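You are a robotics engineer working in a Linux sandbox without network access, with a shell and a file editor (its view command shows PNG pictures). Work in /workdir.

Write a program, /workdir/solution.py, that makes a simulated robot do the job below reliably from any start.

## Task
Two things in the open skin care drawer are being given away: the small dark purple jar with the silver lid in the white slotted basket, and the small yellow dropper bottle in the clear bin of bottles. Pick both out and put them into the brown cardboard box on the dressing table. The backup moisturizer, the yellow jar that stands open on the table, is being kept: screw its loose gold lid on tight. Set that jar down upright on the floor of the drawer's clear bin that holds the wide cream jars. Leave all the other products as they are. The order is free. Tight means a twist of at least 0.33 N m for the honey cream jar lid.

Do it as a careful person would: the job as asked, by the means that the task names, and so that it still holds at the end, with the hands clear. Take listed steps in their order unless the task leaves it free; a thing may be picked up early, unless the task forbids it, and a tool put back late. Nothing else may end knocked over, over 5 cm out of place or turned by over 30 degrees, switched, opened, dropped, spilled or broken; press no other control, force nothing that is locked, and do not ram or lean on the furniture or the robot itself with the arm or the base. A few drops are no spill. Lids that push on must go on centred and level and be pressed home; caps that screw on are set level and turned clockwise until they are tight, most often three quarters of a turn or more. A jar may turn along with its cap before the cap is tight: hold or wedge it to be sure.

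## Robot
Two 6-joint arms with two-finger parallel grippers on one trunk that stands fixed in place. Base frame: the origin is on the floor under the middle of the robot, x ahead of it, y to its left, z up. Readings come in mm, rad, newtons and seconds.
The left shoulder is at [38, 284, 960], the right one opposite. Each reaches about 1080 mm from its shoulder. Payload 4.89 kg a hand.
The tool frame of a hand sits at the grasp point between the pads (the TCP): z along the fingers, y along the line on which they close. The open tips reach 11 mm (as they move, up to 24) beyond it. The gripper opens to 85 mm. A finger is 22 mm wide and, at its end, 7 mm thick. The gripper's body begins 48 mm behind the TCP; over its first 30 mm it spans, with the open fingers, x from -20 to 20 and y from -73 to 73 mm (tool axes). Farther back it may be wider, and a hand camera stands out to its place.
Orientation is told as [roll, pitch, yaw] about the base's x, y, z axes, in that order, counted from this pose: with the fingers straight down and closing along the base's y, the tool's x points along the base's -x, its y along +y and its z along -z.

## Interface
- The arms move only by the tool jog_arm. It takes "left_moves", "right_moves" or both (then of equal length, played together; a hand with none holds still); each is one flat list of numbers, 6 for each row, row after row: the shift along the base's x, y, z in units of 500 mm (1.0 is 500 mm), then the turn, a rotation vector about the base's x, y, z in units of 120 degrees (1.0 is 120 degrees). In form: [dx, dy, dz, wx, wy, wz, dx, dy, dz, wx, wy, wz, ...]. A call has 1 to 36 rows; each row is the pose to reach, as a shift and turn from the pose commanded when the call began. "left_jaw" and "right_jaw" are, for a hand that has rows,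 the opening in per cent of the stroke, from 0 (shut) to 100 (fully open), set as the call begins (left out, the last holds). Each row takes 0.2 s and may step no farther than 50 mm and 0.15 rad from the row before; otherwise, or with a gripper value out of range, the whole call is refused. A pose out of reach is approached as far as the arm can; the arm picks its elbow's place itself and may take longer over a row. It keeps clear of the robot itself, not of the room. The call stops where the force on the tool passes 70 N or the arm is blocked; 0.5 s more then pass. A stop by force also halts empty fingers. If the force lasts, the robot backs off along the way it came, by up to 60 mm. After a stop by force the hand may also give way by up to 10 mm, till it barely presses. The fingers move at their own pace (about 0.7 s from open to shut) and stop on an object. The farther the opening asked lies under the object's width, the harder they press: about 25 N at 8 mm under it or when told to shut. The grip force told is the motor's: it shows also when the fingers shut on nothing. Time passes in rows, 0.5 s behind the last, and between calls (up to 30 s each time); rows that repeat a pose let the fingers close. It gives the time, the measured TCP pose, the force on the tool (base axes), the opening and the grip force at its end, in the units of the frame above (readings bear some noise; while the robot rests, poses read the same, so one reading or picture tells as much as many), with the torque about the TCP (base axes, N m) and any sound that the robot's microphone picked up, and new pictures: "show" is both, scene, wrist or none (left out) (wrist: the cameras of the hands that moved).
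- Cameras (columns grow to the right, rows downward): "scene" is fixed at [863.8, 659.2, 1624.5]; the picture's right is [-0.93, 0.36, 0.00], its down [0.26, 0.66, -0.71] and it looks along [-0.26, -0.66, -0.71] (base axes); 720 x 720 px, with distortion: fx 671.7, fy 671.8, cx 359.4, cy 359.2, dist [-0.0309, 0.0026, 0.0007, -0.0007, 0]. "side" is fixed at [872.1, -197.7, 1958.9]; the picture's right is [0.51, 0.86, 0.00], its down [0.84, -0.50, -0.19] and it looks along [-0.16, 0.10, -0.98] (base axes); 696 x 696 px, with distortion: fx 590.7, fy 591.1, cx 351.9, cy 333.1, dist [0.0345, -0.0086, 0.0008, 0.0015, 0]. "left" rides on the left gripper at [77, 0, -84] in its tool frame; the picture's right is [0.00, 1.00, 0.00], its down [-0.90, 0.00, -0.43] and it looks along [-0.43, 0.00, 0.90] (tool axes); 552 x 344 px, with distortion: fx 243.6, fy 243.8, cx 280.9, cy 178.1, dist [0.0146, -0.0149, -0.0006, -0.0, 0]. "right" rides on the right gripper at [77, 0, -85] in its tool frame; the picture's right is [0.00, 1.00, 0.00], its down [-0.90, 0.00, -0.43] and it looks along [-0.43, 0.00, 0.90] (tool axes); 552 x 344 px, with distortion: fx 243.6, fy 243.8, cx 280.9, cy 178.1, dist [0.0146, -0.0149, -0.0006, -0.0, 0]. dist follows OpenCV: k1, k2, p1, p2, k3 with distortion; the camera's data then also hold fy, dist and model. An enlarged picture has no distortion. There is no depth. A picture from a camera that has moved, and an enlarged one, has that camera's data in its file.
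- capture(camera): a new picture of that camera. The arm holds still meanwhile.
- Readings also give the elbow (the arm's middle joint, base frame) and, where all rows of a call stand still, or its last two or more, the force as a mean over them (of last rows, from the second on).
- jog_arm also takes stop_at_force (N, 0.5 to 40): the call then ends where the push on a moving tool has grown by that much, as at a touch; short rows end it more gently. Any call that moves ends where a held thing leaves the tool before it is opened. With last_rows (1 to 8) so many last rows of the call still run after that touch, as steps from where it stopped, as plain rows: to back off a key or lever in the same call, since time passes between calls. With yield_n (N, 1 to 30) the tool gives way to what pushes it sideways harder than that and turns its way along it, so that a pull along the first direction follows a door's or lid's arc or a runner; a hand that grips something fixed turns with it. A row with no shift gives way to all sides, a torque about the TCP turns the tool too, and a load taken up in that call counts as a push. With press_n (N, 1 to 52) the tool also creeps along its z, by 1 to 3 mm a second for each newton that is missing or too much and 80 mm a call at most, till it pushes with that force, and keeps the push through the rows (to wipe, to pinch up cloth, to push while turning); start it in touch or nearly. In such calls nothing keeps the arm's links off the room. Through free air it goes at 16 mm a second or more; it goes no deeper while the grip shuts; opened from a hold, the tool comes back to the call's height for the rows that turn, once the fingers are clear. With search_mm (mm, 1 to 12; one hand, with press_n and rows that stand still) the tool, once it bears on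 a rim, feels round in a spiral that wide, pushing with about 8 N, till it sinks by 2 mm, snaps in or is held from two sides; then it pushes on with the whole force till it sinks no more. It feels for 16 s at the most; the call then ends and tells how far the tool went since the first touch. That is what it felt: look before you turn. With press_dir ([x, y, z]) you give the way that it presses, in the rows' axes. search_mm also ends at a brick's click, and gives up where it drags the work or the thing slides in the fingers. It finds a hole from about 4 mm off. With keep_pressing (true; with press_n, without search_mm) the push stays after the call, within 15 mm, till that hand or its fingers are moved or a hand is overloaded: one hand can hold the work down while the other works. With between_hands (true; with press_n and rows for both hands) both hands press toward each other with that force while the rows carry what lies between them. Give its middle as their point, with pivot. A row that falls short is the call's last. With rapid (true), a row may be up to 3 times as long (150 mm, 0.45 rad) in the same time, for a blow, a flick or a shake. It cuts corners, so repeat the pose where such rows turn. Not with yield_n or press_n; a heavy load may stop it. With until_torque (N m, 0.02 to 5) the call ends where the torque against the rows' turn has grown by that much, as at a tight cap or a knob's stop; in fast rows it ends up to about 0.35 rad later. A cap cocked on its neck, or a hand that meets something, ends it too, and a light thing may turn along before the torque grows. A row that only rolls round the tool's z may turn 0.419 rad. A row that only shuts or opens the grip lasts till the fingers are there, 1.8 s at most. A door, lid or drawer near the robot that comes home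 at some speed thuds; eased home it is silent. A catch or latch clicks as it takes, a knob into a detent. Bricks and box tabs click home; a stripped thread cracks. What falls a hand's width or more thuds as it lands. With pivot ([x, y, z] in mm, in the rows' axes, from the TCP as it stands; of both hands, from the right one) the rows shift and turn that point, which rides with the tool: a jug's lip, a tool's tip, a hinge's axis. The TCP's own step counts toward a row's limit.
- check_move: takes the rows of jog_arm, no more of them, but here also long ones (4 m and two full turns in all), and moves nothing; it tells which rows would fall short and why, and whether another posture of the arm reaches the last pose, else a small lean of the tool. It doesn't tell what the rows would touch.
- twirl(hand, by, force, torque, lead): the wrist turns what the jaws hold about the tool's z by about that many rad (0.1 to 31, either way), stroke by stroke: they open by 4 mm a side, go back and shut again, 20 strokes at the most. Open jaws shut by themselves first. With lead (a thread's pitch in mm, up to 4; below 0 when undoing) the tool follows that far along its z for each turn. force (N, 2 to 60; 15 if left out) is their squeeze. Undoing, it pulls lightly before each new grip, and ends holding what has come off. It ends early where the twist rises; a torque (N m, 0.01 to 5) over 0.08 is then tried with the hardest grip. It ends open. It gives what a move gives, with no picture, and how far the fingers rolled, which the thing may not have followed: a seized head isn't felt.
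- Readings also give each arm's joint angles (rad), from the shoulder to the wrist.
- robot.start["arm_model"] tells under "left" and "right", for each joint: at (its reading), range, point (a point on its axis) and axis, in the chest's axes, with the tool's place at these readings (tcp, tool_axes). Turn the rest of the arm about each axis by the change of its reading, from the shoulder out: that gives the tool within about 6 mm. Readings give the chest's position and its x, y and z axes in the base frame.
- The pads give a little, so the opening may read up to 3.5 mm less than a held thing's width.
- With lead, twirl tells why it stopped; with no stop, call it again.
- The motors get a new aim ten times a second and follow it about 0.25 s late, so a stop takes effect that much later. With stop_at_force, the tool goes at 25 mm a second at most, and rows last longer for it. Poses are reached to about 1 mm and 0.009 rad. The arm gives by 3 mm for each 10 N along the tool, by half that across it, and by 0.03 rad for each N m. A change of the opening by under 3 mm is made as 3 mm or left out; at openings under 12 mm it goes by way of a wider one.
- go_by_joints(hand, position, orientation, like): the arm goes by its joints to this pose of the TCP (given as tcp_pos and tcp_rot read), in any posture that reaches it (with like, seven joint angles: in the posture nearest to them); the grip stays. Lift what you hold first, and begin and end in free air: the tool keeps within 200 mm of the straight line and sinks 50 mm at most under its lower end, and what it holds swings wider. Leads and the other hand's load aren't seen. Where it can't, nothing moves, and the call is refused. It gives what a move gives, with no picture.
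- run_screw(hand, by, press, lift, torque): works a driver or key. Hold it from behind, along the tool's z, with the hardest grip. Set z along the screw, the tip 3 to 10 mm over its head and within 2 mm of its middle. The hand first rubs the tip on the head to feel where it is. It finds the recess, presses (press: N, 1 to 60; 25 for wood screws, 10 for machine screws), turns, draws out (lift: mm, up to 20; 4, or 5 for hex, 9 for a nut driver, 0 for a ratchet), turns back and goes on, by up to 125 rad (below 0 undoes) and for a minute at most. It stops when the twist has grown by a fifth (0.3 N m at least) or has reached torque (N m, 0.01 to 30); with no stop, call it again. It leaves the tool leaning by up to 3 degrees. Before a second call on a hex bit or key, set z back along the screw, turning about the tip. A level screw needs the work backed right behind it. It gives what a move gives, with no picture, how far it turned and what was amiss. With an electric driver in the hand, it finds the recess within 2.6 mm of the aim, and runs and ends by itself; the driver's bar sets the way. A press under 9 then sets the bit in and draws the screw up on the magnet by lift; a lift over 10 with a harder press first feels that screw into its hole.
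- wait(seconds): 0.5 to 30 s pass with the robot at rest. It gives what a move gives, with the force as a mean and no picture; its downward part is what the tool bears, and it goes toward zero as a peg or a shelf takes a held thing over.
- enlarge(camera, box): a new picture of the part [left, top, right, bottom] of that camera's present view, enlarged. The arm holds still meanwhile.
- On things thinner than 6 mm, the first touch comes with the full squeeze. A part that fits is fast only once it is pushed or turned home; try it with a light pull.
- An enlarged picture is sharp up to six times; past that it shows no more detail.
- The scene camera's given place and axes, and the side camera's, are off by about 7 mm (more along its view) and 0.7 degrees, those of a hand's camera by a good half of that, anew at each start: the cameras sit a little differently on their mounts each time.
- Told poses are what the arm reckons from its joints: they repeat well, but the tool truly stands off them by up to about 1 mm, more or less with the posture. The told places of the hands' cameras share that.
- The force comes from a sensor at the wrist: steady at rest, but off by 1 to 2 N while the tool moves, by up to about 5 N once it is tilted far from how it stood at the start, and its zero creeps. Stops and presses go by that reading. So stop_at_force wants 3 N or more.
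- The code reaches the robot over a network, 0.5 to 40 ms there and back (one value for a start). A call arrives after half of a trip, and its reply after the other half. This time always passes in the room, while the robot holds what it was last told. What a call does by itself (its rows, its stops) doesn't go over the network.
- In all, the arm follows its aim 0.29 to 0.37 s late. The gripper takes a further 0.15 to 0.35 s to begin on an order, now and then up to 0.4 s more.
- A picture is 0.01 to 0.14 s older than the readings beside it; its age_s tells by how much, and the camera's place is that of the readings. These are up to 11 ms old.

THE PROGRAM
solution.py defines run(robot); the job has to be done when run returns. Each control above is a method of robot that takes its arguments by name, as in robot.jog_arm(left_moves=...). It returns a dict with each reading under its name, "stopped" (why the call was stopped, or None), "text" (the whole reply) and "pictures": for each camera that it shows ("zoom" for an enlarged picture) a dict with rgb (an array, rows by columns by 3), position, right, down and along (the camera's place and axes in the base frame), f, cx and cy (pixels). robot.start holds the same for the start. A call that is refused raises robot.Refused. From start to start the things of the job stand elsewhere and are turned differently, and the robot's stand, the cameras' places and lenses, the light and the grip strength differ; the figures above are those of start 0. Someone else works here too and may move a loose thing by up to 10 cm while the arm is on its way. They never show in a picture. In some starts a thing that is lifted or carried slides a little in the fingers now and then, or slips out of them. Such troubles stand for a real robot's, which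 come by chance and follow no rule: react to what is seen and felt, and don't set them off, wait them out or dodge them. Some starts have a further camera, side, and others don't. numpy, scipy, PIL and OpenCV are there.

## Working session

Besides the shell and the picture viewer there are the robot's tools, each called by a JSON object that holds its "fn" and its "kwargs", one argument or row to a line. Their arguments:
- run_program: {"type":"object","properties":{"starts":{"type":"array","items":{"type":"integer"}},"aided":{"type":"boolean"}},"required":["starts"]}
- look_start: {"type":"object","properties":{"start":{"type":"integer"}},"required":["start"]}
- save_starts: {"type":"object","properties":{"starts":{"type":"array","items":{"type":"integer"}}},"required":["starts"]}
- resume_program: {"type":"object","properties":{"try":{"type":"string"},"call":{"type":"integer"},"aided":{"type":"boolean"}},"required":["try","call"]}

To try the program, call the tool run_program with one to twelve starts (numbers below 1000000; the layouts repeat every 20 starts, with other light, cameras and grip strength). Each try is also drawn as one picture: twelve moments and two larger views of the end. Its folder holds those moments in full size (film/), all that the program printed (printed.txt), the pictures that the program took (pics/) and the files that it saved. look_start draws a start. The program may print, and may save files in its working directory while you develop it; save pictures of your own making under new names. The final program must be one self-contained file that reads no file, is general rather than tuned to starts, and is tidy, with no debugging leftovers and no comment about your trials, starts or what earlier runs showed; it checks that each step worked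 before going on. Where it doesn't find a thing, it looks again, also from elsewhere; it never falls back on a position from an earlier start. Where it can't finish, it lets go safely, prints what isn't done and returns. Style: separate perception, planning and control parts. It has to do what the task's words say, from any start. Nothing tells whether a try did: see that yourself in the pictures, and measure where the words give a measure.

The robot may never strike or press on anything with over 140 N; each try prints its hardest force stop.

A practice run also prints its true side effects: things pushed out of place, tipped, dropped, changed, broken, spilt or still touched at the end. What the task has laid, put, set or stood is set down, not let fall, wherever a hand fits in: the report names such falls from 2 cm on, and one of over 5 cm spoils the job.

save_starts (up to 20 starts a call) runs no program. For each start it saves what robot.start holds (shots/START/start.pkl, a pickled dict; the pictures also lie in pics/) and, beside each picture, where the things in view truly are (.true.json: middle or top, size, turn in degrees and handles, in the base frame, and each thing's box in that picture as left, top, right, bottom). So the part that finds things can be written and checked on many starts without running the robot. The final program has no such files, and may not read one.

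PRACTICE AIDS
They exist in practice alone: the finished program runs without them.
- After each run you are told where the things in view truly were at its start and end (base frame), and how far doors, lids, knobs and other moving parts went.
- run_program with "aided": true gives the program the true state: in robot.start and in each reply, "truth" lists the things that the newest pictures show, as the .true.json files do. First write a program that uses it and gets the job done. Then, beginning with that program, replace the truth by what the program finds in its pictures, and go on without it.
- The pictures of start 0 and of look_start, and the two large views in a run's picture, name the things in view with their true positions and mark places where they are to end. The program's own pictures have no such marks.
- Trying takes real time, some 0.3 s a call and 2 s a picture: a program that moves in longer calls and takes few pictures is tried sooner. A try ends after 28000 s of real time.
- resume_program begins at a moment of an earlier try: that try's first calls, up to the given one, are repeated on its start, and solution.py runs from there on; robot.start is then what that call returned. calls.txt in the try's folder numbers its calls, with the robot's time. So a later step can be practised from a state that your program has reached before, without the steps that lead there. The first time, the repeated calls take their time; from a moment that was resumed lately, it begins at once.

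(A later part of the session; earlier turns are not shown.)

```bash
cd /workdir && wc -l src/* && cat src/a_head.py src/b_see.py
```

```text
  203 src/a_head.py
  220 src/b_see.py
  367 src/c_find.py
  203 src/d_plan.py
  128 src/e_ctl.py
  293 src/f_job.py
 1414 total
"""Clears two products out of a skin care drawer into the give-away box, closes the open
jar on the table and stores it in the drawer's cream bin.

The parts, in order: geometry, perception, planning, control and the job itself.
Lengths are in mm and angles in rad, in the robot's base frame.
"""
from contextlib import suppress
from dataclasses import dataclass, replace
from typing import Callable, NamedTuple, Optional

import cv2
import numpy as np
from scipy import fft, ndimage, optimize
from scipy.spatial.transform import Rotation

# ======================================================================================
# Geometry: sizes of the furniture and the hand, poses and footprints
# ======================================================================================

TABLE_TOP = 760.0
TABLE_SPAN = (250.0, 480.0)
CLUTTER_TOP = 900.0
COUNTER_TOP = 887.0
DRAWER_FLOOR = 733.0
DRAWER_WALL = 10.0
DRAWER_WALL_TOP = 813.0
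DRAWER_FRONT_TOP = 860.0
DRAWER_SIZE = (520.0, 325.0)
DRAWER_CONTENTS_TOP = 832.0
BIN_RIM = 783.0
BIN_SIZE = (154.0, 228.0)
BIN_WALL = 9.0
BOX_FLOOR = 764.0
BOX_RIM = 850.0
BOX_SIZE = (240.0, 180.0)

FULL_OPENING = 85.0
CAMERA_PLACE = np.array([77.0, 0.0, -84.0])
FINGERS_DOWN = np.diag([-1.0, 1.0, -1.0])


class Trouble(Exception):
    """A step did not work."""


def heading(angle):
    return np.array([np.cos(angle), np.sin(angle)])


def bearing(vector):
    return float(np.arctan2(vector[1], vector[0]))


def distance(a, b):
    return float(np.linalg.norm(np.subtract(a, b)))


class Pose:
    """A pose of the TCP. The yaw is not wrapped. A lean swings the fingers from straight
    down towards the yaw's heading, a roll to the left of it."""

    def __init__(self, xy, z, yaw, lean=0.0, roll=0.0):
        self.xy, self.z = np.array(xy[:2], float), float(z)
        self.yaw, self.lean, self.roll = float(yaw), float(lean), float(roll)

    @property
    def position(self):
        return np.append(self.xy, self.z)

    @property
    def rotation(self):
        turn = Rotation.from_euler("xyz", [self.roll, -self.lean, self.yaw])
        return turn.as_matrix() @ FINGERS_DOWN

    def but(self, **changes):
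        return Pose(**{**vars(self), **changes})

    def raised(self, height):
        return self.but(z=self.z + height)

    def angle_to(self, other):
        return sum(abs(vars(other)[k] - vars(self)[k]) for k in ("yaw", "lean", "roll"))

    def steps_to(self, other, stride, turn):
        """Evenly spaced poses from here on to the other one."""
        count = max(distance(self.position, other.position) / stride, self.angle_to(other) / turn)
        return [Pose(**{k: v + share * (vars(other)[k] - v) for k, v in vars(self).items()})
                for share in np.linspace(0, 1, int(count) + 2)[1:]]

    def place(self, tool_points):
        return self.position + tool_points @ self.rotation.T


class Patch:
    """A level grid of points."""

    def __init__(self, centre, half, step):
        counts = np.ceil(np.broadcast_to(half, 2) / step).astype(int)
        axes = [c + step * np.arange(-n, n + 1) for c, n in zip(centre, counts)]
        self.xy = np.stack(np.meshgrid(*axes, indexing="ij"), axis=-1)
        self.centre, self.step, self.shape = np.array(centre, float), step, self.xy.shape[:2]

    def at(self, height):
        return np.dstack([self.xy, np.full(self.shape, height)])


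# A footprint tells how deep points lie inside it; outside, the depth is below zero.

class Disc(NamedTuple):
    centre: np.ndarray
    radius: float

    def depth(self, xy):
        return self.radius - np.linalg.norm(xy - self.centre, axis=-1)


class Rectangle(NamedTuple):
    """The first of its two sizes lies along the bearing `yaw`."""
    centre: np.ndarray
    size: tuple
    yaw: float

    @classmethod
    def beyond(cls, point, yaw, size):
        """The rectangle that begins at a point and stretches away along a bearing."""
        return cls(point + size[0] / 2 * heading(yaw), size, yaw)

    def point(self, along, across=0.0):
        return self.centre + along * heading(self.yaw) + across * heading(self.yaw + np.pi / 2)

    def depth(self, xy):
        offset = xy - self.centre
        return np.minimum(self.size[0] / 2 - np.abs(offset @ heading(self.yaw)),
                          self.size[1] / 2 - np.abs(offset @ heading(self.yaw + np.pi / 2)))


class Rim(NamedTuple):
    outside: Rectangle
    thickness: float

    def depth(self, xy):
        depth = self.outside.depth(xy)
        return np.minimum(depth, self.thickness - depth)


class Area:
    """The marked points of a patch."""

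    def __init__(self, patch, marked):
        self.patch = patch
        self.depths = patch.step * (ndimage.distance_transform_edt(marked)
                                    - ndimage.distance_transform_edt(~marked))

    def depth(self, xy):
        index = np.rint((xy - self.patch.xy[0, 0]) / self.patch.step).astype(int)
        index = np.clip(index, 0, np.array(self.patch.shape) - 1)
        return self.depths[index[..., 0], index[..., 1]]


class Obstacle(NamedTuple):
    """Everything under a footprint's top."""
    footprint: object
    top: float


def cylinder_points(xy, radius, heights):
    around = xy + radius * heading(np.arange(32) * np.pi / 16).T
    return np.array([(*point, z) for z in heights for point in around])


def tip_reach(opening):
    """How far the finger tips, which swing on a linkage, reach beyond the TCP."""
    return 11 + 52 * (np.sqrt(1 - ((opening / 2 - 4.6) / 57.15) ** 2) - 0.746)


def finger_sections(opening):
    """A finger from its tip to the palm: half width, inner face, outer face, height."""
    tip, pad = tip_reach(opening), opening / 2
    return np.array([(11, pad, pad + 7, tip), (11, pad, pad + 14, tip - 7),
                     (11, pad, pad + 14, tip - 38), (14, pad, pad + 14, tip - 41),
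                     (17, pad, pad + 34, tip - 53), (20, 0, max(pad + 32, 62), -50)])


def hand_blocks(opening):
    """The fingers and the palm as convex blocks, each by its corners in the tool frame."""
    sections = finger_sections(opening)
    blocks = [[(sx * x, side * y, z) for x, inner, outer, z in part
               for y in (inner, outer) for sx in (-1, 1)]
              for part in (sections[:3], sections[3:]) for side in (-1, 1)]
    blocks.append([(x, y, -50) for x in (-20, 20) for y in (-20, 20)])
    return [np.array(block, float) for block in blocks]


def hand_points(opening):
    """Points on the fingers, the body and the camera, in the tool frame."""
    sections = finger_sections(opening)
    stations = [0, 0.5, 1, 2, 3, 3.25, 3.5, 3.75, 4, 5]
    sections = np.array([np.interp(stations, range(6), column) for column in sections.T]).T
    fingers = [(sx * x, side * y, z) for x, inner, outer, z in sections for side in (-1, 1)
               for y in np.linspace(inner, outer, 3) for sx in np.linspace(-1, 1, 5)]
    camera = CAMERA_PLACE + 16 * (np.array(list(np.ndindex(3, 3, 2))) - [1, 1, 0])
    mounts = [(x, y, -86) for x in (-50, 50) for y in (-20, 0, 20)]
    return np.vstack([fingers, camera, mounts, cylinder_points((0, 0), 40, [-78])])


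# ======================================================================================
# Perception: pictures, the cameras' calibration, and the search for outlines
# ======================================================================================

class Eye:
    """What has been learnt about one hand's camera: its seat and its colour cast."""

    def __init__(self):
        self.shift, self.turn, self.cast = np.zeros(3), np.zeros(3), np.zeros(3, np.float32)

    def calibrate(self, views):
        """Takes the grey of the room as white, and seats the camera so that rays meet."""
        greys = np.concatenate([v.levels[v.clear & (v.rgb.max(axis=2) < 245)] for v in views])
        self.cast = np.median(greys - greys[:, 1:2], axis=0)
        first, second, rays_a, rays_b = matched_rays(views)
        tools = np.array([v.tool for v in views])
        origins = np.array([v.told_origin for v in views])

        def misfit(seat):
            turns = tools @ Rotation.from_rotvec(seat[3:]).as_matrix() @ tools.transpose(0, 2, 1)
            places = origins + tools @ seat[:3]
            gap, range_a, range_b = ray_gaps(
                places[first], np.einsum("nij,nj->ni", turns[first], rays_a),
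                places[second], np.einsum("nij,nj->ni", turns[second], rays_b))
            return np.r_[gap / (0.5 + 0.002 * np.hypot(range_a, range_b)), seat / spread]

        spread, seat = np.repeat([3.0, 0.006], 3), np.zeros(6)
        for tolerance in (5.0, 2.0, 1.0):
            seat = optimize.least_squares(misfit, seat, loss="cauchy", f_scale=tolerance,
                                          x_scale=spread).x
        self.shift, self.turn = seat[:3], seat[3:]


class View:
    """One picture of a hand's camera."""

    def __init__(self, picture, eye, pose, hand):
        self.eye, self.tool, self.rgb = eye, pose.rotation, np.asarray(picture["rgb"], np.uint8)
        self.told_origin = np.array(picture["position"], float)
        self.told_axes = np.array([picture[k] for k in ("right", "down", "along")], float)
        self.focal = np.array([picture["f"], picture.get("fy", picture["f"])])
        self.middle = np.array([picture["cx"], picture["cy"]])
        self.distortion = np.array(picture.get("dist", np.zeros(5)), float)
        self.levels = np.log(self.rgb.astype(np.float32) + 8)
        hidden = np.any([self.silhouette(pose.place(block)) for block in hand], axis=0)
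        self.clear = cv2.dilate(hidden.astype(np.uint8), np.ones((21, 21), np.uint8)) == 0

    @property
    def origin(self):
        return self.told_origin + self.tool @ self.eye.shift

    @property
    def axes(self):
        turn = self.tool @ Rotation.from_rotvec(self.eye.turn).as_matrix() @ self.tool.T
        return self.told_axes @ turn.T

    def project(self, points):
        local = (points - self.origin) @ self.axes.T
        depth = np.maximum(local[..., 2], 1.0)
        x, y = local[..., 0] / depth, local[..., 1] / depth
        k1, k2, p1, p2, k3 = self.distortion
        r2 = np.minimum(x * x + y * y, 2.2)
        gain = 1 + r2 * (k1 + r2 * (k2 + r2 * k3))
        bent = np.stack([x * gain + 2 * p1 * x * y + p2 * (r2 + 2 * x * x),
                         y * gain + 2 * p2 * x * y + p1 * (r2 + 2 * y * y)], axis=-1)
        return (bent * self.focal + self.middle).astype(np.float32)

    def silhouette(self, corners):
        mask = np.zeros(self.rgb.shape[:2], np.uint8)
        cv2.fillConvexPoly(mask, cv2.convexHull(self.project(corners).astype(np.int32)), 1)
        return mask > 0

    def told_rays(self, pixels):
        matrix = np.vstack([np.c_[np.diag(self.focal), self.middle], [0, 0, 1]])
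        flat = cv2.undistortPoints(np.float64(pixels)[:, None], matrix, self.distortion)[:, 0]
        rays = np.c_[flat, np.ones(len(flat))] @ self.told_axes
        return rays / np.linalg.norm(rays, axis=1, keepdims=True)

    def sample(self, points):
        """White-balanced log colours at a grid of points, and which of them are in view."""
        pixels = self.project(points)
        levels = cv2.remap(self.levels, pixels, None, cv2.INTER_LINEAR,
                           borderMode=cv2.BORDER_REPLICATE)
        seen = cv2.remap(self.clear.astype(np.uint8), pixels, None, cv2.INTER_NEAREST)
        return levels - self.eye.cast, seen > 0


def ray_gaps(origin_a, rays_a, origin_b, rays_b):
    """How far pairs of rays miss each other, and how far along each they come closest."""
    base, normal = origin_b - origin_a, np.cross(rays_a, rays_b)
    square = np.sum(normal ** 2, axis=-1) + 1e-12
    return (np.sum(base * normal, axis=-1) / np.sqrt(square),
            np.sum(np.cross(base, rays_b) * normal, axis=-1) / square,
            np.sum(np.cross(base, rays_a) * normal, axis=-1) / square)


def matched_rays(views):
    """Pairs of rays from two views that show the same detail, with the views' numbers."""
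    sift = cv2.SIFT_create(contrastThreshold=0.01, enable_precise_upscale=True)
    features, pairs = [], []
    for view in views:
        grey = cv2.cvtColor(view.rgb, cv2.COLOR_RGB2GRAY)
        points, descriptors = sift.detectAndCompute(grey, view.clear.astype(np.uint8))
        features.append((view.told_rays([p.pt for p in points]), descriptors))
    for a in range(len(views)):
        for b in range(a):
            found = cv2.BFMatcher().knnMatch(features[a][1], features[b][1], k=2)
            found = [best for best, rival in found if best.distance < 0.8 * rival.distance]
            rays_a = features[a][0][[m.queryIdx for m in found]]
            rays_b = features[b][0][[m.trainIdx for m in found]]
            gap, range_a, range_b = ray_gaps(views[a].told_origin, rays_a,
                                             views[b].told_origin, rays_b)
            height = views[a].told_origin[2] + range_a * rays_a[:, 2]
            good = ((np.abs(gap) < 12 + 0.02 * range_a) & (np.minimum(range_a, range_b) > 130)
                    & (height > -150) & (height < COUNTER_TOP + 20)
                    & (np.sum(rays_a * rays_b, axis=1) < np.cos(0.03)))
            pairs.append((np.full(good.sum(), a), np.full(good.sum(), b),
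                          rays_a[good], rays_b[good]))
    return [np.concatenate(column) for column in zip(*pairs)]


def hue_and_chroma(levels):
    """Hue in degrees (0 lemon, 45 brown, 90 magenta red, 180 blue) and its strength."""
    red, blue = levels[..., 0] - levels[..., 1], levels[..., 2] - levels[..., 1]
    return np.degrees(np.arctan2(red, -blue)), np.hypot(red, blue)


def colour(hues, chromas):
    def test(levels):
        hue, chroma = hue_and_chroma(levels)
        return ((hue >= hues[0]) & (hue <= hues[1])
                & (chroma >= chromas[0]) & (chroma <= chromas[1]))
    return test


YELLOW = colour((-15, 31), (0.12, 9.0))
AMBER = colour((5, 33), (0.42, 9.0))
CARDBOARD = colour((32, 50), (0.28, 0.8))
SILVER = colour((-180, 180), (0.0, 0.2))
PURPLE = colour((135, 180), (0.11, 9.0))


def coverage(views, patch, height, test):
    """For each point of a level patch: the views that show a colour there, and that see it."""
    hits, count = np.zeros(patch.shape), np.zeros(patch.shape)
    for view in views:
        levels, seen = view.sample(patch.at(height))
        hits += seen & test(cv2.GaussianBlur(levels, (0, 0), 0.8))
        count += seen
    return hits, count


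def edge_field(views, patch, height):
    """The edges at one height on which the views agree, as squared complex normals."""
    total, count = np.zeros(patch.shape, np.complex64), np.zeros(patch.shape, np.float32)
    points = patch.at(height)
    for view in views:
        levels, seen = view.sample(points)
        seen = cv2.erode(seen.astype(np.uint8), np.ones((5, 5), np.uint8))
        levels = cv2.GaussianBlur(levels, (0, 0), 0.7)
        slope = cv2.Sobel(levels, cv2.CV_32F, 0, 1) + 1j * cv2.Sobel(levels, cv2.CV_32F, 1, 0)
        edges = (slope * slope).sum(axis=2) / 192
        strength = np.abs(edges)
        around = cv2.GaussianBlur(strength, (0, 0), max(2.5, 2.0 / patch.step))
        total += seen * edges / (strength + 0.7 * around + 1e-4 * min(patch.step, 1.0))
        count += seen
    return total / np.maximum(count + 0.25, 1.25) * 1.25


def circle(radius):
    """An outline: its points and their normals, as complex numbers."""
    normals = np.exp(2j * np.pi * np.arange(240) / 240)
    return radius * normals, normals


def stroke(start, end):
    points = np.linspace(start, end, int(2 * abs(end - start)) + 2)
    return points, np.full(len(points), 1j * (end - start) / abs(end - start))


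def joined(outlines, yaw=0.0):
    return tuple(np.concatenate(column) * np.exp(1j * yaw) for column in zip(*outlines))


def frame(size, yaw, corner=0.0):
    """The straight sides of a rectangle with rounded corners."""
    x, y = size[0] / 2, size[1] / 2
    return joined([stroke(s * x - 1j * (y - corner), s * x + 1j * (y - corner)) for s in (-1, 1)]
                  + [stroke(corner - x + 1j * s * y, x - corner + 1j * s * y) for s in (-1, 1)],
                  yaw)


def outline_scores(views, patch, heights, outlines):
    """How well each outline, centred on each point of the patch at each height, lies on edges."""
    extent = np.max([[np.abs(p.real).max(), np.abs(p.imag).max()] for p, _ in outlines], axis=0)
    border = np.ceil(extent / patch.step).astype(int) + 3
    wide = Patch(patch.centre, (np.array(patch.shape) // 2 + border - 0.5) * patch.step,
                 patch.step)
    shape = [fft.next_fast_len(n) for n in wide.shape]
    kernels = []
    for points, normals in outlines:
        kernel, cells = np.zeros(shape, np.complex64), points / patch.step
        rows, columns = np.floor(cells.real).astype(int), np.floor(cells.imag).astype(int)
        for i, j in np.ndindex(2, 2):
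            share = (1 - abs(rows + i - cells.real)) * (1 - abs(columns + j - cells.imag))
            np.add.at(kernel, (rows + i, columns + j), share * normals ** 2 / len(points))
        kernels.append(np.conj(fft.fft2(kernel)))
    inner = tuple(slice(b, b + n) for b, n in zip(border, patch.shape))
    scores = np.empty((len(heights), len(outlines), *patch.shape), np.float32)
    for h, height in enumerate(heights):
        spectrum = fft.fft2(edge_field(views, wide, height), shape)
        for k, kernel in enumerate(kernels):
            scores[h, k] = fft.ifft2(spectrum * kernel).real[inner]
    return scores


def peak(scores):
    return np.unravel_index(np.argmax(scores), scores.shape)
```

```bash
cd /workdir && cat src/c_find.py
```

```text
# ======================================================================================
# Perception: the products
# ======================================================================================

class Product(NamedTuple):
    """A round product. Heights count from its foot."""
    name: str
    radius: float
    height: float
    rings: tuple            # radius and height of the round edges that it shows from above
    least_score: float      # how clearly those edges have to show
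    tint: Callable          # its colour from above
    tint_share: float       # how much of its silhouette has that colour at least
    grip_width: float
    grip_height: float      # where the finger tips go
    perches: tuple = ()     # raised levels on which its foot may also rest
    flank: Callable = None  # the colour of its side, if it can fall over
    lying_area: float = 0   # the area of that colour when it lies


OPEN_JAR = Product("open jar", 31, 40, ((25, 37), (30.5, 28)), 0.3, YELLOW, 0.3, 62, 14)
LID = Product("gold lid", 31, 12, ((30.5, 11), (31, 1)), 0.25, YELLOW, 0.4, 62, 2, (794, 798))
CLOSED_JAR = Product("closed jar", 31, 44, ((30.5, 42), (31, 32)), 0.25, YELLOW, 0.4, 62, 26)
PURPLE_JAR = Product("purple jar", 21, 45, ((20.7, 44),), 0.25, SILVER, 0.7, 42, 28,
                     tuple(range(736, 772, 3)), PURPLE, 1000)
BOTTLE = Product("yellow dropper bottle", 19, 72, ((19, 30), (10.5, 58), (5.5, 67)), 0.15,
                 AMBER, 0.2, 21, 46, (), AMBER, 2000)
LID_SEAT = 34.0


@dataclass(frozen=True)
class Sighting:
    """Where a product is. One that has fallen over can be gripped along one bearing only."""
    product: Product
    xy: np.ndarray
    foot: float
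    across: Optional[float] = None

    @property
    def standing(self):
        return self.across is None

    @property
    def top(self):
        return self.foot + (self.product.height if self.standing else 2 * self.product.radius + 4)

    @property
    def radius(self):
        return self.product.radius if self.standing else 0.65 * self.product.height

    @property
    def grip_width(self):
        return self.product.grip_width if self.standing else 2 * self.product.radius

    @property
    def tip_height(self):
        return self.foot + (self.product.grip_height if self.standing else 7)

    @property
    def points(self):
        return cylinder_points(self.xy, self.radius, (self.foot, self.top))

    @property
    def obstacle(self):
        return Obstacle(Disc(self.xy, self.radius), self.top)


def ring_scores(product, views, patch, feet):
    """How well the product's rings show if it stands at each foot height and patch point."""
    return np.mean([outline_scores(views, patch, np.add(feet, height), [circle(radius)])[:, 0]
                    for radius, height in product.rings], axis=0)


def colour_share(sighting, views, test):
    """The largest share of a product's silhouette that has a colour in any view."""
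    shares = [0.0]
    for view in views:
        inside = view.silhouette(sighting.points) & view.clear
        if inside.sum() > 100:
            shares.append(test(view.levels[inside] - view.eye.cast).mean())
    return max(shares)


def refine(sighting, views, span, rise):
    """The best match close to a sighting, and its score."""
    patch, feet = Patch(sighting.xy, span, 0.5), sighting.foot + np.arange(-rise, rise + 1)
    scores = ring_scores(sighting.product, views, patch, feet)
    h, i, j = peak(scores)
    return scores[h, i, j], replace(sighting, xy=patch.xy[i, j], foot=feet[h])


def mistaken(sighting, views, score):
    """Whether what looks like the loose lid is in fact the open jar's mouth."""
    jar = Sighting(OPEN_JAR, sighting.xy, TABLE_TOP)
    return sighting.product is LID and score < refine(jar, views, 3, 0)[0]


def find_standing(product, views, patch, floors):
    """The best match of a standing product; `floors` is what each patch point stands on."""
    candidates = []
    for floor in np.unique(floors[floors > 0]):
        feet = [floor] + [level for level in product.perches if level > floor]
        scores = ring_scores(product, views, patch, feet) * (floors == floor)
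        for _ in range(4):
            h, i, j = peak(scores)
            if scores[h, i, j] < 0.6 * product.least_score:
                break
            candidates.append(Sighting(product, patch.xy[i, j], feet[h]))
            scores[:, Disc(patch.xy[i, j], 15).depth(patch.xy) > 0] = 0
    best, best_merit = None, 0.0
    for rough in candidates:
        if colour_share(rough, views, product.tint) < product.tint_share:
            continue
        score, found = refine(rough, views, 10, 4)
        merit = score + min(2 * colour_share(found, views, product.flank or product.tint), 0.1)
        if score >= product.least_score and merit > best_merit and not mistaken(found, views, score):
            best = replace(found, foot=rough.foot) if rough.foot in floors else found
            best_merit = merit
    return best


def find_fallen(product, views, patch, floors):
    """A product that no longer stands, from the blot of its colour."""
    hits, count = coverage(views, patch, TABLE_TOP + product.radius, product.flank)
    blots, _ = ndimage.label(ndimage.binary_opening((hits > 0.6 * count) & (floors > 0),
                                                    iterations=2))
    areas = np.bincount(blots.ravel())[1:] * patch.step ** 2
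    if len(areas) == 0 or not 0.55 < areas.max() / product.lying_area < 1.8:
        return None
    blot = blots == 1 + np.argmax(areas)
    spreads, axes = np.linalg.eigh(np.cov(patch.xy[blot].T))
    slender = product.height > 3 * product.radius
    if slender and spreads[1] < 2.2 * spreads[0]:
        return None
    return Sighting(product, patch.xy[blot].mean(axis=0), floors[blot].max(),
                    bearing(axes[:, 0 if slender else 1]))


def find_product(product, views, patch, floors):
    fallen = find_fallen(product, views, patch, floors) if product.flank else None
    return fallen or find_standing(product, views, patch, floors)


def still_there(sighting, view):
    """Whether one more picture shows a standing product where it was seen."""
    return refine(sighting, [view], 3, 0)[0] > 0.6 * sighting.product.least_score


def slide_in_fingers(grasp, pose, view):
    """How far a held product has slid along the pads, as a level shift."""
    sighting = grasp.sighting
    if not sighting.standing:
        return np.zeros(2)
    expected = replace(sighting, xy=pose.xy, foot=sighting.foot + pose.z - grasp.pose.z - 4)
    score, found = refine(expected, [view], 12, 7)
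    slide = (found.xy - pose.xy) @ heading(pose.yaw)
    return slide * heading(pose.yaw) * (score > sighting.product.least_score and abs(slide) > 2)


# ======================================================================================
# Perception: the furniture
# ======================================================================================

def best_outline(views, patch, heights, outline_at, yaws):
    """The score, place and yaw of the best match of an outline that may be turned."""
    scores = outline_scores(views, patch, heights, [outline_at(yaw) for yaw in yaws])
    h, k, i, j = peak(scores)
    return scores[h, k, i, j], patch.xy[i, j], yaws[k]


def find_table(views, things):
    """The table top, as all that lies behind its front edge, which runs before the things."""
    middle = (things[:, 0].min() - 160, things[:, 1].mean())
    score, point, yaw = best_outline(
        views, Patch(middle, (140, 1), 1.5), [TABLE_TOP],
        lambda yaw: joined([stroke(-280j, 280j)], yaw), np.arange(-0.12, 0.121, 0.01))
    return Rectangle.beyond(point, yaw, (600, 2400)) if score > 0.25 else None


def wide_stretches(patch, marked, least_area):
    """The marked points of a patch without their specks, slivers and small islands."""
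    stretches, _ = ndimage.label(ndimage.binary_opening(marked, iterations=3))
    areas = np.bincount(stretches.ravel()) * patch.step ** 2
    return (stretches > 0) & (areas[stretches] > least_area)


def find_bare_top(views, patch, table):
    """The points of the table where some view shows a wide stretch of plain stone."""
    bare = np.zeros(patch.shape, bool)
    for view in views:
        levels, seen = view.sample(patch.at(TABLE_TOP))
        levels = cv2.GaussianBlur(levels, (0, 0), 0.8)
        slope = np.sqrt(np.mean(cv2.Sobel(levels, cv2.CV_32F, 0, 1) ** 2
                                + cv2.Sobel(levels, cv2.CV_32F, 1, 0) ** 2, axis=2))
        busy = np.maximum(slope / (8 * patch.step), 0.1 * hue_and_chroma(levels)[1])
        plain = seen & (ndimage.maximum_filter(busy, 5) < 0.018) & (table.depth(patch.xy) > 0)
        bare |= wide_stretches(patch, plain, 9000)
    return ndimage.binary_closing(bare, iterations=6)


def find_box(views, patch):
    """The cardboard box, by its rim."""
    hits, count = coverage(views, patch, BOX_RIM, CARDBOARD)
    brown = ndimage.uniform_filter(hits / np.maximum(count, 1), int(120 / patch.step)) > 0.4
    if not brown.any():
        return None
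    inside = patch.xy[brown]
    rough = Patch(inside.mean(axis=0), np.ptp(inside, axis=0) / 2 + 20, 2.5)
    rim, heights = np.subtract(BOX_SIZE, 3), [BOX_RIM - 1]
    _, centre, yaw = best_outline(views, rough, heights, lambda yaw: frame(rim, yaw),
                                  np.arange(0, np.pi, 0.04))
    score, centre, yaw = best_outline(views, Patch(centre, 8, 1.0), heights,
                                      lambda yaw: frame(rim, yaw), yaw + np.linspace(-0.04, 0.04, 9))
    return Rectangle(centre, BOX_SIZE, yaw) if score > 0.3 else None


def find_bins(views, patch, yaws):
    """The drawer's two clear bins, which stand one behind the other."""
    def rims(yaw):
        edges = [frame(np.subtract(BIN_SIZE, inset), 0.0, corner=14) for inset in (1, 8)]
        return joined([(points + side * BIN_SIZE[0] / 2, normals)
                       for points, normals in edges for side in (-1, 1)], yaw)

    score, centre, yaw = best_outline(views, patch, [BIN_RIM], rims, yaws)
    pair = Rectangle(centre, BIN_SIZE, yaw)
    bins = [pair._replace(centre=pair.point(side * BIN_SIZE[0] / 2)) for side in (-1, 1)]
    return bins if score > 0.15 else None


def find_drawer(views, bins):
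    """The drawer's outside: its side walls enclose the bins, and its front stands before them."""
    yaw, width = bins[0].yaw, DRAWER_SIZE[1]
    middle = (bins[0].centre + bins[1].centre) / 2
    walls = [stroke(-130 + 1j * side * y, 130 + 1j * side * y)
             for side in (-1, 1) for y in (width / 2, width / 2 - DRAWER_WALL)]
    play = (width - BIN_SIZE[1]) / 2 - DRAWER_WALL
    _, centre, _ = best_outline(views, Patch(middle, (1, play), 1.0), [DRAWER_WALL_TOP],
                                lambda yaw: joined(walls, yaw), [yaw])
    return Rectangle.beyond(centre - (BIN_SIZE[0] + 16) * heading(yaw), yaw, DRAWER_SIZE)


def find_counter(views, drawer, bins):
    """The counter that the drawer runs under."""
    nearest = (bins[1].centre - drawer.centre) @ heading(drawer.yaw) + BIN_SIZE[0] / 2
    _, point, _ = best_outline(
        views, Patch(drawer.point(nearest + 60), (50, 1), 1.0), [COUNTER_TOP],
        lambda yaw: joined([stroke(-140j, 140j)], yaw), [drawer.yaw])
    return Rectangle.beyond(point, drawer.yaw, (600, DRAWER_SIZE[1] + 60))


def find_round_tops(views, patch):
    """The round lids, caps and shoulders of whatever stands in a patch of the drawer."""
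    heights, radii = DRAWER_FLOOR + np.arange(15, 105, 2.0), np.arange(9.0, 34.0, 1.5)
    scores = outline_scores(views, patch, heights, [circle(radius) for radius in radii])
    best = scores.max(axis=1)
    peaks = np.argwhere((best > 0.3) & (best == ndimage.maximum_filter(best, (9, 15, 15))))
    tops = []
    for h, i, j in sorted(peaks, key=lambda index: -best[tuple(index)]):
        disc = Disc(patch.xy[i, j], radii[np.argmax(scores[h, :, i, j])] + 1)
        if not any(4 < distance(disc.centre, other.centre) < disc.radius + other.radius - 6
                   for other, _ in tops):
            tops.append(Obstacle(disc, heights[h] + 2))
    return tops


@dataclass
class Place:
    """Somewhere to set things down."""
    footprint: object
    floor: float

    def spots(self, product):
        grid = Patch(self.footprint.centre, 120, 3.0).xy
        return grid[self.footprint.depth(grid) >= product.radius]

    def holds(self, sighting):
        return (self.footprint.depth(sighting.xy) > sighting.product.radius - 10
                and sighting.foot < self.floor + 10)


@dataclass
class Site:
    """What is known of the room."""
    table: Rectangle
    bare: Area
    clutter: Area
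    box: Place
    drawer: Rectangle
    cream_bin: Place
    bottle_bin: Rectangle
    fixtures: list
    seen: dict

    def obstacles(self, without=None):
        box = Obstacle(Rim(self.box.footprint, 4), BOX_RIM)
        products = [s.obstacle for product, s in self.seen.items() if product is not without]
        return [*self.fixtures, Obstacle(self.clutter, CLUTTER_TOP), box, *products]

    def skyline(self, without=None):
        """The obstacles for travelling: the drawer and the box count as full."""
        return self.obstacles(without) + [Obstacle(self.drawer, DRAWER_CONTENTS_TOP),
                                          Obstacle(self.box.footprint, BOX_RIM)]

    def floors(self, xy):
        """The level on which a product would stand at each point; zero where it cannot."""
        on_table = (self.bare.depth(xy) > -25) & (self.clutter.depth(xy) < 0)
        return np.select([self.box.footprint.depth(xy) > 0, self.drawer.depth(xy) > 0, on_table],
                         [BOX_FLOOR, DRAWER_FLOOR, TABLE_TOP])

    def find(self, product, views, patch):
        floors = self.floors(patch.xy)
        if product is not BOTTLE:
            floors[self.bottle_bin.depth(patch.xy) > 0] = 0
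        return find_product(product, views, patch, floors)


def read_table(views, middle):
    """The table, its bare top, the box and the open jar with its lid, or None if one lacks."""
    patch = Patch(middle, TABLE_SPAN, 2.0)
    box, floors = find_box(views, patch), np.full(patch.shape, TABLE_TOP)
    seen = {product: find_product(product, views, patch, floors) for product in (OPEN_JAR, LID)}
    if box is None or None in seen.values():
        return None
    table = find_table(views, np.array([box.centre - [60, 0], *(s.xy for s in seen.values())]))
    if table is None:
        return None
    bare = find_bare_top(views, patch, table)
    for sighting in seen.values():
        bare |= Disc(sighting.xy, sighting.radius + 30).depth(patch.xy) > 0
    return table, patch, (bare | (box.depth(patch.xy) > -20)) & (table.depth(patch.xy) > 0), box, seen


def read_drawer(views, bins):
    """The drawer, its cream bin, what is in the way there and the two products to give away."""
    drawer = find_drawer(views, bins)
    patch = Patch(drawer.point(-60), (200, DRAWER_SIZE[1] / 2), 1.5)
    tops = [top for top in find_round_tops(views, patch)
            if all(abs(rim.depth(top.footprint.centre)) > top.footprint.radius - 1 for rim in bins)]
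    bottle_bin, cream_bin = sorted(bins, key=lambda rim: sum(
        disc.radius > 25 and rim.depth(disc.centre) > 0 for disc, _ in tops))
    beside_bins = np.maximum(bottle_bin.depth(patch.xy), cream_bin.depth(patch.xy)) < 0
    areas = {PURPLE_JAR: beside_bins, BOTTLE: bottle_bin.depth(patch.xy) > 0}
    seen = {product: find_standing(product, views, patch, DRAWER_FLOOR * area)
            for product, area in areas.items()}
    if None in seen.values():
        return None
    front = Rectangle.beyond(drawer.point(-DRAWER_SIZE[0] / 2), drawer.yaw + np.pi,
                             (20, DRAWER_SIZE[1] + 60))
    fixtures = [Obstacle(Rim(drawer, DRAWER_WALL), DRAWER_WALL_TOP),
                Obstacle(front, DRAWER_FRONT_TOP),
                Obstacle(find_counter(views, drawer, bins), COUNTER_TOP)]
    fixtures += [Obstacle(Rim(rim, BIN_WALL), BIN_RIM) for rim in bins]
    fixtures += [top for top in tops
                 if all(distance(top.footprint.centre, s.xy) > 14 for s in seen.values())]
    return drawer, cream_bin, bottle_bin, fixtures, seen


def assemble_site(on_table, in_drawer):
    table, patch, bare, box, table_products = on_table
    drawer, cream_bin, bottle_bin, fixtures, drawer_products = in_drawer
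    off_drawer = drawer.depth(patch.xy) < -45
    clutter = wide_stretches(patch, ~bare & off_drawer & (table.depth(patch.xy) > 25), 2500)
    return Site(table, Area(patch, bare & off_drawer), Area(patch, clutter),
                Place(box, BOX_FLOOR), drawer, Place(cream_bin, DRAWER_FLOOR), bottle_bin,
                fixtures, {**table_products, **drawer_products})
```

```bash
cd /workdir && cat src/d_plan.py
```

```text
# ======================================================================================
# Planning: reach, clearance, and the choice of poses and routes
# ======================================================================================

GREATEST_RISK = 6.0
TRAVEL_MARGIN = 20.0


class Reach:
    """Where one arm can put its hand."""
    LINKS, SIDE_OFFSET, WRIST, HAND, YAW_RANGE = 817.0, 135.0, 100.0, 242.0, 2.85

    def __init__(self, base, sign):
        self.base, self.sign = base, sign

    def middle_yaw(self, xy):
        """The yaw at which the last joint stands in the middle of its range."""
        offset = xy - self.base[:2]
        return bearing(offset) + self.sign * np.arcsin(self.SIDE_OFFSET / np.linalg.norm(offset))

    def yaws(self, xy):
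        return self.middle_yaw(xy) + np.linspace(-self.YAW_RANGE, self.YAW_RANGE, 39)

    def allows(self, pose):
        fingers = pose.rotation[:, 2]
        wrist = pose.position - self.HAND * fingers
        outward = heading(self.middle_yaw(wrist[:2]))
        tilt = np.arctan2(fingers[:2] @ outward, -fingers[2])
        offset = wrist - self.base
        stretch = np.array([offset[:2] @ outward, offset[2]]) - self.WRIST * heading(tilt)
        return np.linalg.norm(stretch) <= 0.975 * self.LINKS

    def within(self, pose):
        """The pose, drawn towards the shoulder as far as it lies out of reach."""
        inward = -heading(self.middle_yaw(pose.xy))
        nearer = (pose.but(xy=pose.xy + shift * inward) for shift in range(0, 400, 2))
        return next(filter(self.allows, nearer), pose)

    def serves(self, pose):
        """Whether the hand can also rise straight up from a pose, to above the box's rim."""
        return self.allows(pose.but(z=BOX_RIM + 75))

    def covers(self, xy, lean=0.0):
        return self.serves(Pose(xy, TABLE_TOP, self.middle_yaw(xy), lean))


@dataclass(frozen=True)
class Grasp:
    """How a product is taken: the hand's pose, and its opening on the way down."""
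    sighting: Sighting
    pose: Pose
    opening: float

    @property
    def load_points(self):
        return (self.sighting.points - self.pose.position) @ self.pose.rotation

    def setting(self, xy, floor, yaw):
        """The pose in which the product stands on a floor."""
        return self.pose.but(xy=xy, z=self.pose.z - self.sighting.foot + floor, yaw=yaw)


def gaps(points, obstacle):
    """How far points keep off an obstacle; below zero where they are in it."""
    beside, above = -obstacle.footprint.depth(points[..., :2]), points[..., 2] - obstacle.top
    return np.where((beside > 0) & (above > 0), np.hypot(beside, above), np.maximum(beside, above))


def risk(points, obstacles):
    """A cost for sets of points: 1 for each obstacle touched, falling off fast with the gap."""
    total = np.zeros(points.shape[:-2])
    for obstacle in obstacles:
        gap = gaps(points, obstacle).min(axis=-1)
        total += np.exp(-np.maximum(gap, -20) / 3) + 0.02 * np.exp(-np.maximum(gap, 0) / 20)
    return total


def nearby(obstacles, xy, radius):
    return [obstacle for obstacle in obstacles if obstacle.footprint.depth(xy) > -radius]


def viewpoint(reach, target, yaw, lean, span, ahead):
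    """The pose from which the camera sees a target `span` away, at a slope `ahead` of the
    fingers' direction, or the nearest pose within reach."""
    aim = CAMERA_PLACE + span * np.array([-ahead, 0.0, 1.0])
    position = Pose(target, target[2], yaw, lean).place(-aim)
    return reach.within(Pose(position, position[2], yaw, lean))


def close_viewpoints(reach, xy, yaw_now):
    """Two looks from opposite sides, in which errors of the camera's seat cancel."""
    yaws = reach.middle_yaw(xy) + np.array([-np.pi / 2, np.pi / 2])
    return [viewpoint(reach, np.append(xy, 790), yaw, 0.0, 230, 0.14)
            for yaw in sorted(yaws, key=lambda yaw: abs(yaw - yaw_now))]


def plan_grasp(reach, sighting, obstacles):
    """The grasp from above that keeps the hand best clear of everything."""
    obstacles, width = nearby(obstacles, sighting.xy, 150), sighting.grip_width
    yaws = reach.yaws(sighting.xy)
    if not sighting.standing:
        turns = sighting.across + np.pi / 2 + np.pi * np.arange(-2, 2)
        yaws = turns[(turns >= yaws[0]) & (turns <= yaws[-1])]
    best, least = None, GREATEST_RISK
    for lean in (0.0, 0.15, -0.15, 0.3, -0.3, 0.45, -0.45):
        z = sighting.tip_height + tip_reach(width) * np.cos(lean) + 11 * abs(np.sin(lean))
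        poses = [Pose(sighting.xy, z, yaw, lean) for yaw in yaws]
        poses = [pose for pose in poses if reach.serves(pose)]
        for opening in np.minimum(width + np.array([10, 14, 20, 28]), FULL_OPENING):
            hand = hand_points(opening)
            for pose in poses:
                cost = (risk(pose.place(hand), obstacles) + np.exp((width - opening) / 5)
                        + 3 * abs(lean) + 0.002 * abs(pose.yaw - reach.middle_yaw(pose.xy)))
                if cost < least:
                    best, least = Grasp(sighting, pose, opening), cost
        if least < 0.45:
            break
    if best is None:
        raise Trouble(f"the fingers find no room around the {sighting.product.name}")
    return best


def plan_setting(reach, grasp, place, obstacles):
    """The best pose to set a held product down in a place, and the opening to let go there."""
    spots, floor = place.spots(grasp.sighting.product), place.floor
    spots = spots[[reach.covers(spot, abs(grasp.pose.lean)) for spot in spots]]
    if len(spots) == 0:
        raise Trouble(f"the place for the {grasp.sighting.product.name} is out of reach")
    obstacles = [obstacle for obstacle in nearby(obstacles, spots.mean(axis=0), 250)
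                 if obstacle.top > floor]
    spots = np.c_[spots, np.zeros(len(spots))]
    load = grasp.setting((0, 0), floor, 0.0).place(grasp.load_points)
    load_risk = risk(load + spots[:, None], obstacles)
    roomiest = np.argsort(load_risk)[:120]
    spots, load_risk = spots[roomiest], load_risk[roomiest]
    opening = grasp.sighting.grip_width + 9
    best, least = None, GREATEST_RISK
    for yaw in reach.yaws(spots[0, :2]):
        hand = grasp.setting((0, 0), floor, yaw).place(hand_points(opening))
        costs = load_risk + risk(hand + spots[:, None], obstacles)
        for spot, cost in zip(spots, costs + 0.002 * abs(yaw - grasp.pose.yaw)):
            if cost < least and reach.serves(grasp.setting(spot, floor, yaw)):
                best, least = grasp.setting(spot, floor, yaw), cost
    if best is None:
        raise Trouble(f"there is no room to set the {grasp.sighting.product.name} down")
    return best, opening


def clear_height(pose, tool_points, obstacles):
    """The lowest TCP height at which the hand stays over all that it is near."""
    points = pose.but(z=0).place(tool_points)
    heights = [TABLE_TOP - points[:, 2].min()]
    for obstacle in nearby(obstacles, pose.xy, 150):
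        near = obstacle.footprint.depth(points[:, :2]) > -TRAVEL_MARGIN
        if near.any():
            heights.append(obstacle.top - points[near, 2].min())
    return max(heights) + TRAVEL_MARGIN


def plan_route(start, goal, tool_points, obstacles, stride):
    """Waypoints in a low arch over all obstacles, to the goal or to just clear above it."""
    crossing = [start, *start.steps_to(goal, stride, 0.13)]
    clear = [clear_height(pose, tool_points, obstacles) for pose in crossing]
    early = ndimage.maximum_filter1d(clear, 3)
    arch = np.minimum(np.maximum.accumulate(early), np.maximum.accumulate(early[::-1])[::-1])
    return [*(pose.but(z=max(pose.z, height)) for pose, height in zip(crossing, arch)),
            goal.but(z=max(goal.z, clear[-1]))]


def table_place(site, product, spots, merit, reaches):
    """The free spot of highest merit that all given arms can serve. `merit` rates the room
    around the spots."""
    room = np.min([-footprint.depth(spots) for footprint, _ in site.obstacles(product)], axis=0)
    free = np.minimum(room, site.bare.depth(spots)) > product.radius + 5
    for index in np.argsort(-merit(room)):
        if free[index] and all(reach.covers(spots[index]) for reach in reaches):
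            return Place(Disc(spots[index], product.radius), TABLE_TOP)
    raise Trouble(f"the table has no free spot for the {product.name}")


def plan_relay(site, product, reaches):
    """Where to leave a product for the time being: well inside the bare table."""
    spots = site.bare.patch.xy[::3, ::3].reshape(-1, 2)
    return table_place(site, product, spots,
                       lambda room: np.minimum(room, site.bare.depth(spots)), reaches)


def plan_workplace(site, reaches):
    """Where to close the jar: at the table's front edge, with room for a hand on each side."""
    table = site.table
    spots = np.array([table.point(55 - table.size[0] / 2, across)
                      for across in np.arange(-500, 500, 5)])
    return table_place(site, OPEN_JAR, spots,
                       lambda room: np.minimum(room, 130) - 0.1 * np.abs(spots[:, 1]), reaches)


def side_hold(xy, table):
    """The pose that holds the jar's body from the robot's side, low enough to leave its lid
    free. The camera then hangs in front of the table's edge."""
    yaw = table.yaw + 0.26
    return Pose(xy - 9 * heading(yaw), TABLE_TOP + 18, yaw, lean=1.31)
```

```bash
cd /workdir && cat src/e_ctl.py
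```

```text
# ======================================================================================
# Control: one arm's moves, looks and grips
# ======================================================================================

class Arm:
    ROWS_PER_CALL = 36

    def __init__(self, robot, side, readings):
        self.robot, self.side, self.readings = robot, side, readings
        self.sign = 1 if side == "left" else -1
        shoulder = np.add(robot.start["chest position"], robot.start["arm_model"][side]["point"][0])
        self.reach, self.eye = Reach(shoulder, self.sign), Eye()
        self.rest = Pose(shoulder[:2] + [430, 0], 1100, 0.0)
        self.grasp, self.held_width = None, 0.0

    def read(self, name):
        return np.array(self.readings[f"{self.side}_{name}"], float)

    @property
    def width(self):
        return float(self.read("width"))

    @property
    def pose(self):
        position, joints = self.read("tcp_pos"), self.read("joint angles")
        roll, pitch, yaw = self.read("tcp_rot")
        wound = self.sign * (joints[6] - joints[0])
        yaw += 2 * np.pi * np.round((wound - yaw) / (2 * np.pi))
        return Pose(position, position[2], yaw, -pitch, roll)

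    @property
    def stride(self):
        return 25.0 if self.grasp else 35.0

    def look(self):
        picture = self.robot.capture(camera=self.side)["pictures"][self.side]
        return View(picture, self.eye, self.pose, hand_blocks(self.width))

    def jog(self, origin, poses, **options):
        """Plays one call of rows. Tells why it stopped, if it did."""
        rows = [np.r_[(pose.position - origin.position) / 500,
                      Rotation.from_matrix(pose.rotation @ origin.rotation.T).as_rotvec()
                      / np.radians(120)] for pose in poses]
        try:
            reply = self.robot.jog_arm(**{f"{self.side}_moves": np.ravel(rows).tolist()}, **options)
        except self.robot.Refused as refusal:
            raise Trouble(f"the {self.side} arm refused a move: {refusal}") from refusal
        self.readings.update(reply)
        grasp, stop = self.grasp, reply["stopped"]
        if grasp and (self.width < self.held_width - 5 or "left the tool" in (stop or "")):
            self.set_opening(grasp.opening)
            raise Trouble(f"the {grasp.sighting.product.name} slipped out of the fingers")
        return stop

    def follow(self, goals, turn=0.14, settle=0, **options):
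        path = [self.pose]
        for goal in goals:
            path += map(self.reach.within, path[-1].steps_to(goal, self.stride, turn))
        path += [path[-1]] * settle
        for first in range(0, len(path) - 1, self.ROWS_PER_CALL):
            stop = self.jog(path[first], path[first + 1:first + 1 + self.ROWS_PER_CALL], **options)
            if stop:
                return stop
        return None

    def move(self, *goals):
        """Goes through free air, gently if it holds something, and makes sure it arrives."""
        for waypoints in (goals, goals[-1:], goals[-1:]):
            stop = self.follow(waypoints, settle=2)
            if stop:
                raise Trouble(f"the {self.side} arm was stopped: {stop}")
            miss = distance(self.pose.position, goals[-1].position)
            if miss < 1.5 and self.pose.angle_to(goals[-1]) < 0.1:
                return
        if miss > 5:
            raise Trouble(f"the {self.side} arm falls {miss:.0f} mm short")

    def travel(self, goal, obstacles):
        """Goes over all obstacles to the goal, or as far down towards it as is clear."""
        points = hand_points(self.width)
        if self.grasp:
            points = np.vstack([points, self.grasp.load_points])
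        self.move(*plan_route(self.pose, goal, points, obstacles, self.stride - 1))

    def feel(self, goal, force=5.0):
        """Goes slowly to the goal. Tells whether it touched something on the way."""
        return self.follow([goal], stop_at_force=force) is not None

    def set_opening(self, opening):
        self.grasp = None
        share = float(np.clip(100 * opening / FULL_OPENING, 0, 100))
        self.jog(self.pose, [self.pose], **{f"{self.side}_jaw": share})

    def grip(self, width):
        """Closes on something of the given width; opens again if that is not what it meets."""
        opening = self.width
        self.set_opening(width - 9)
        self.held_width = self.width
        if abs(self.held_width - width) > 4.5:
            self.set_opening(opening)
            raise Trouble(f"the fingers closed to {self.held_width:.0f} mm, not {width:.0f}")

    def pick(self, grasp, obstacles, check):
        """Takes hold of a product. `check` judges a last picture before the hand goes down."""
        sighting = grasp.sighting
        if abs(self.width - grasp.opening) > 2:
            self.set_opening(grasp.opening)
        self.travel(grasp.pose, obstacles)
        if not check(self.look()):
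            raise Trouble(f"the {sighting.product.name} is no longer where it was")
        if self.feel(grasp.pose, force=6.0):
            raise Trouble(f"the fingers met something beside the {sighting.product.name}")
        self.grip(sighting.grip_width)
        self.grasp = grasp

    def set_down(self, setting, obstacles):
        """Carries what it holds to its place, allows for a slide in the fingers on the way, and
        lowers it until it stands."""
        self.travel(setting, obstacles)
        slide = slide_in_fingers(self.grasp, self.pose, self.look())
        if slide.any():
            setting = setting.but(xy=setting.xy - slide)
            self.move(setting.but(z=self.pose.z))
        touched = self.feel(setting.raised(-7))
        if not touched or self.pose.z > setting.z + 15:
            raise Trouble(f"the {self.grasp.sighting.product.name} does not come to stand")
```

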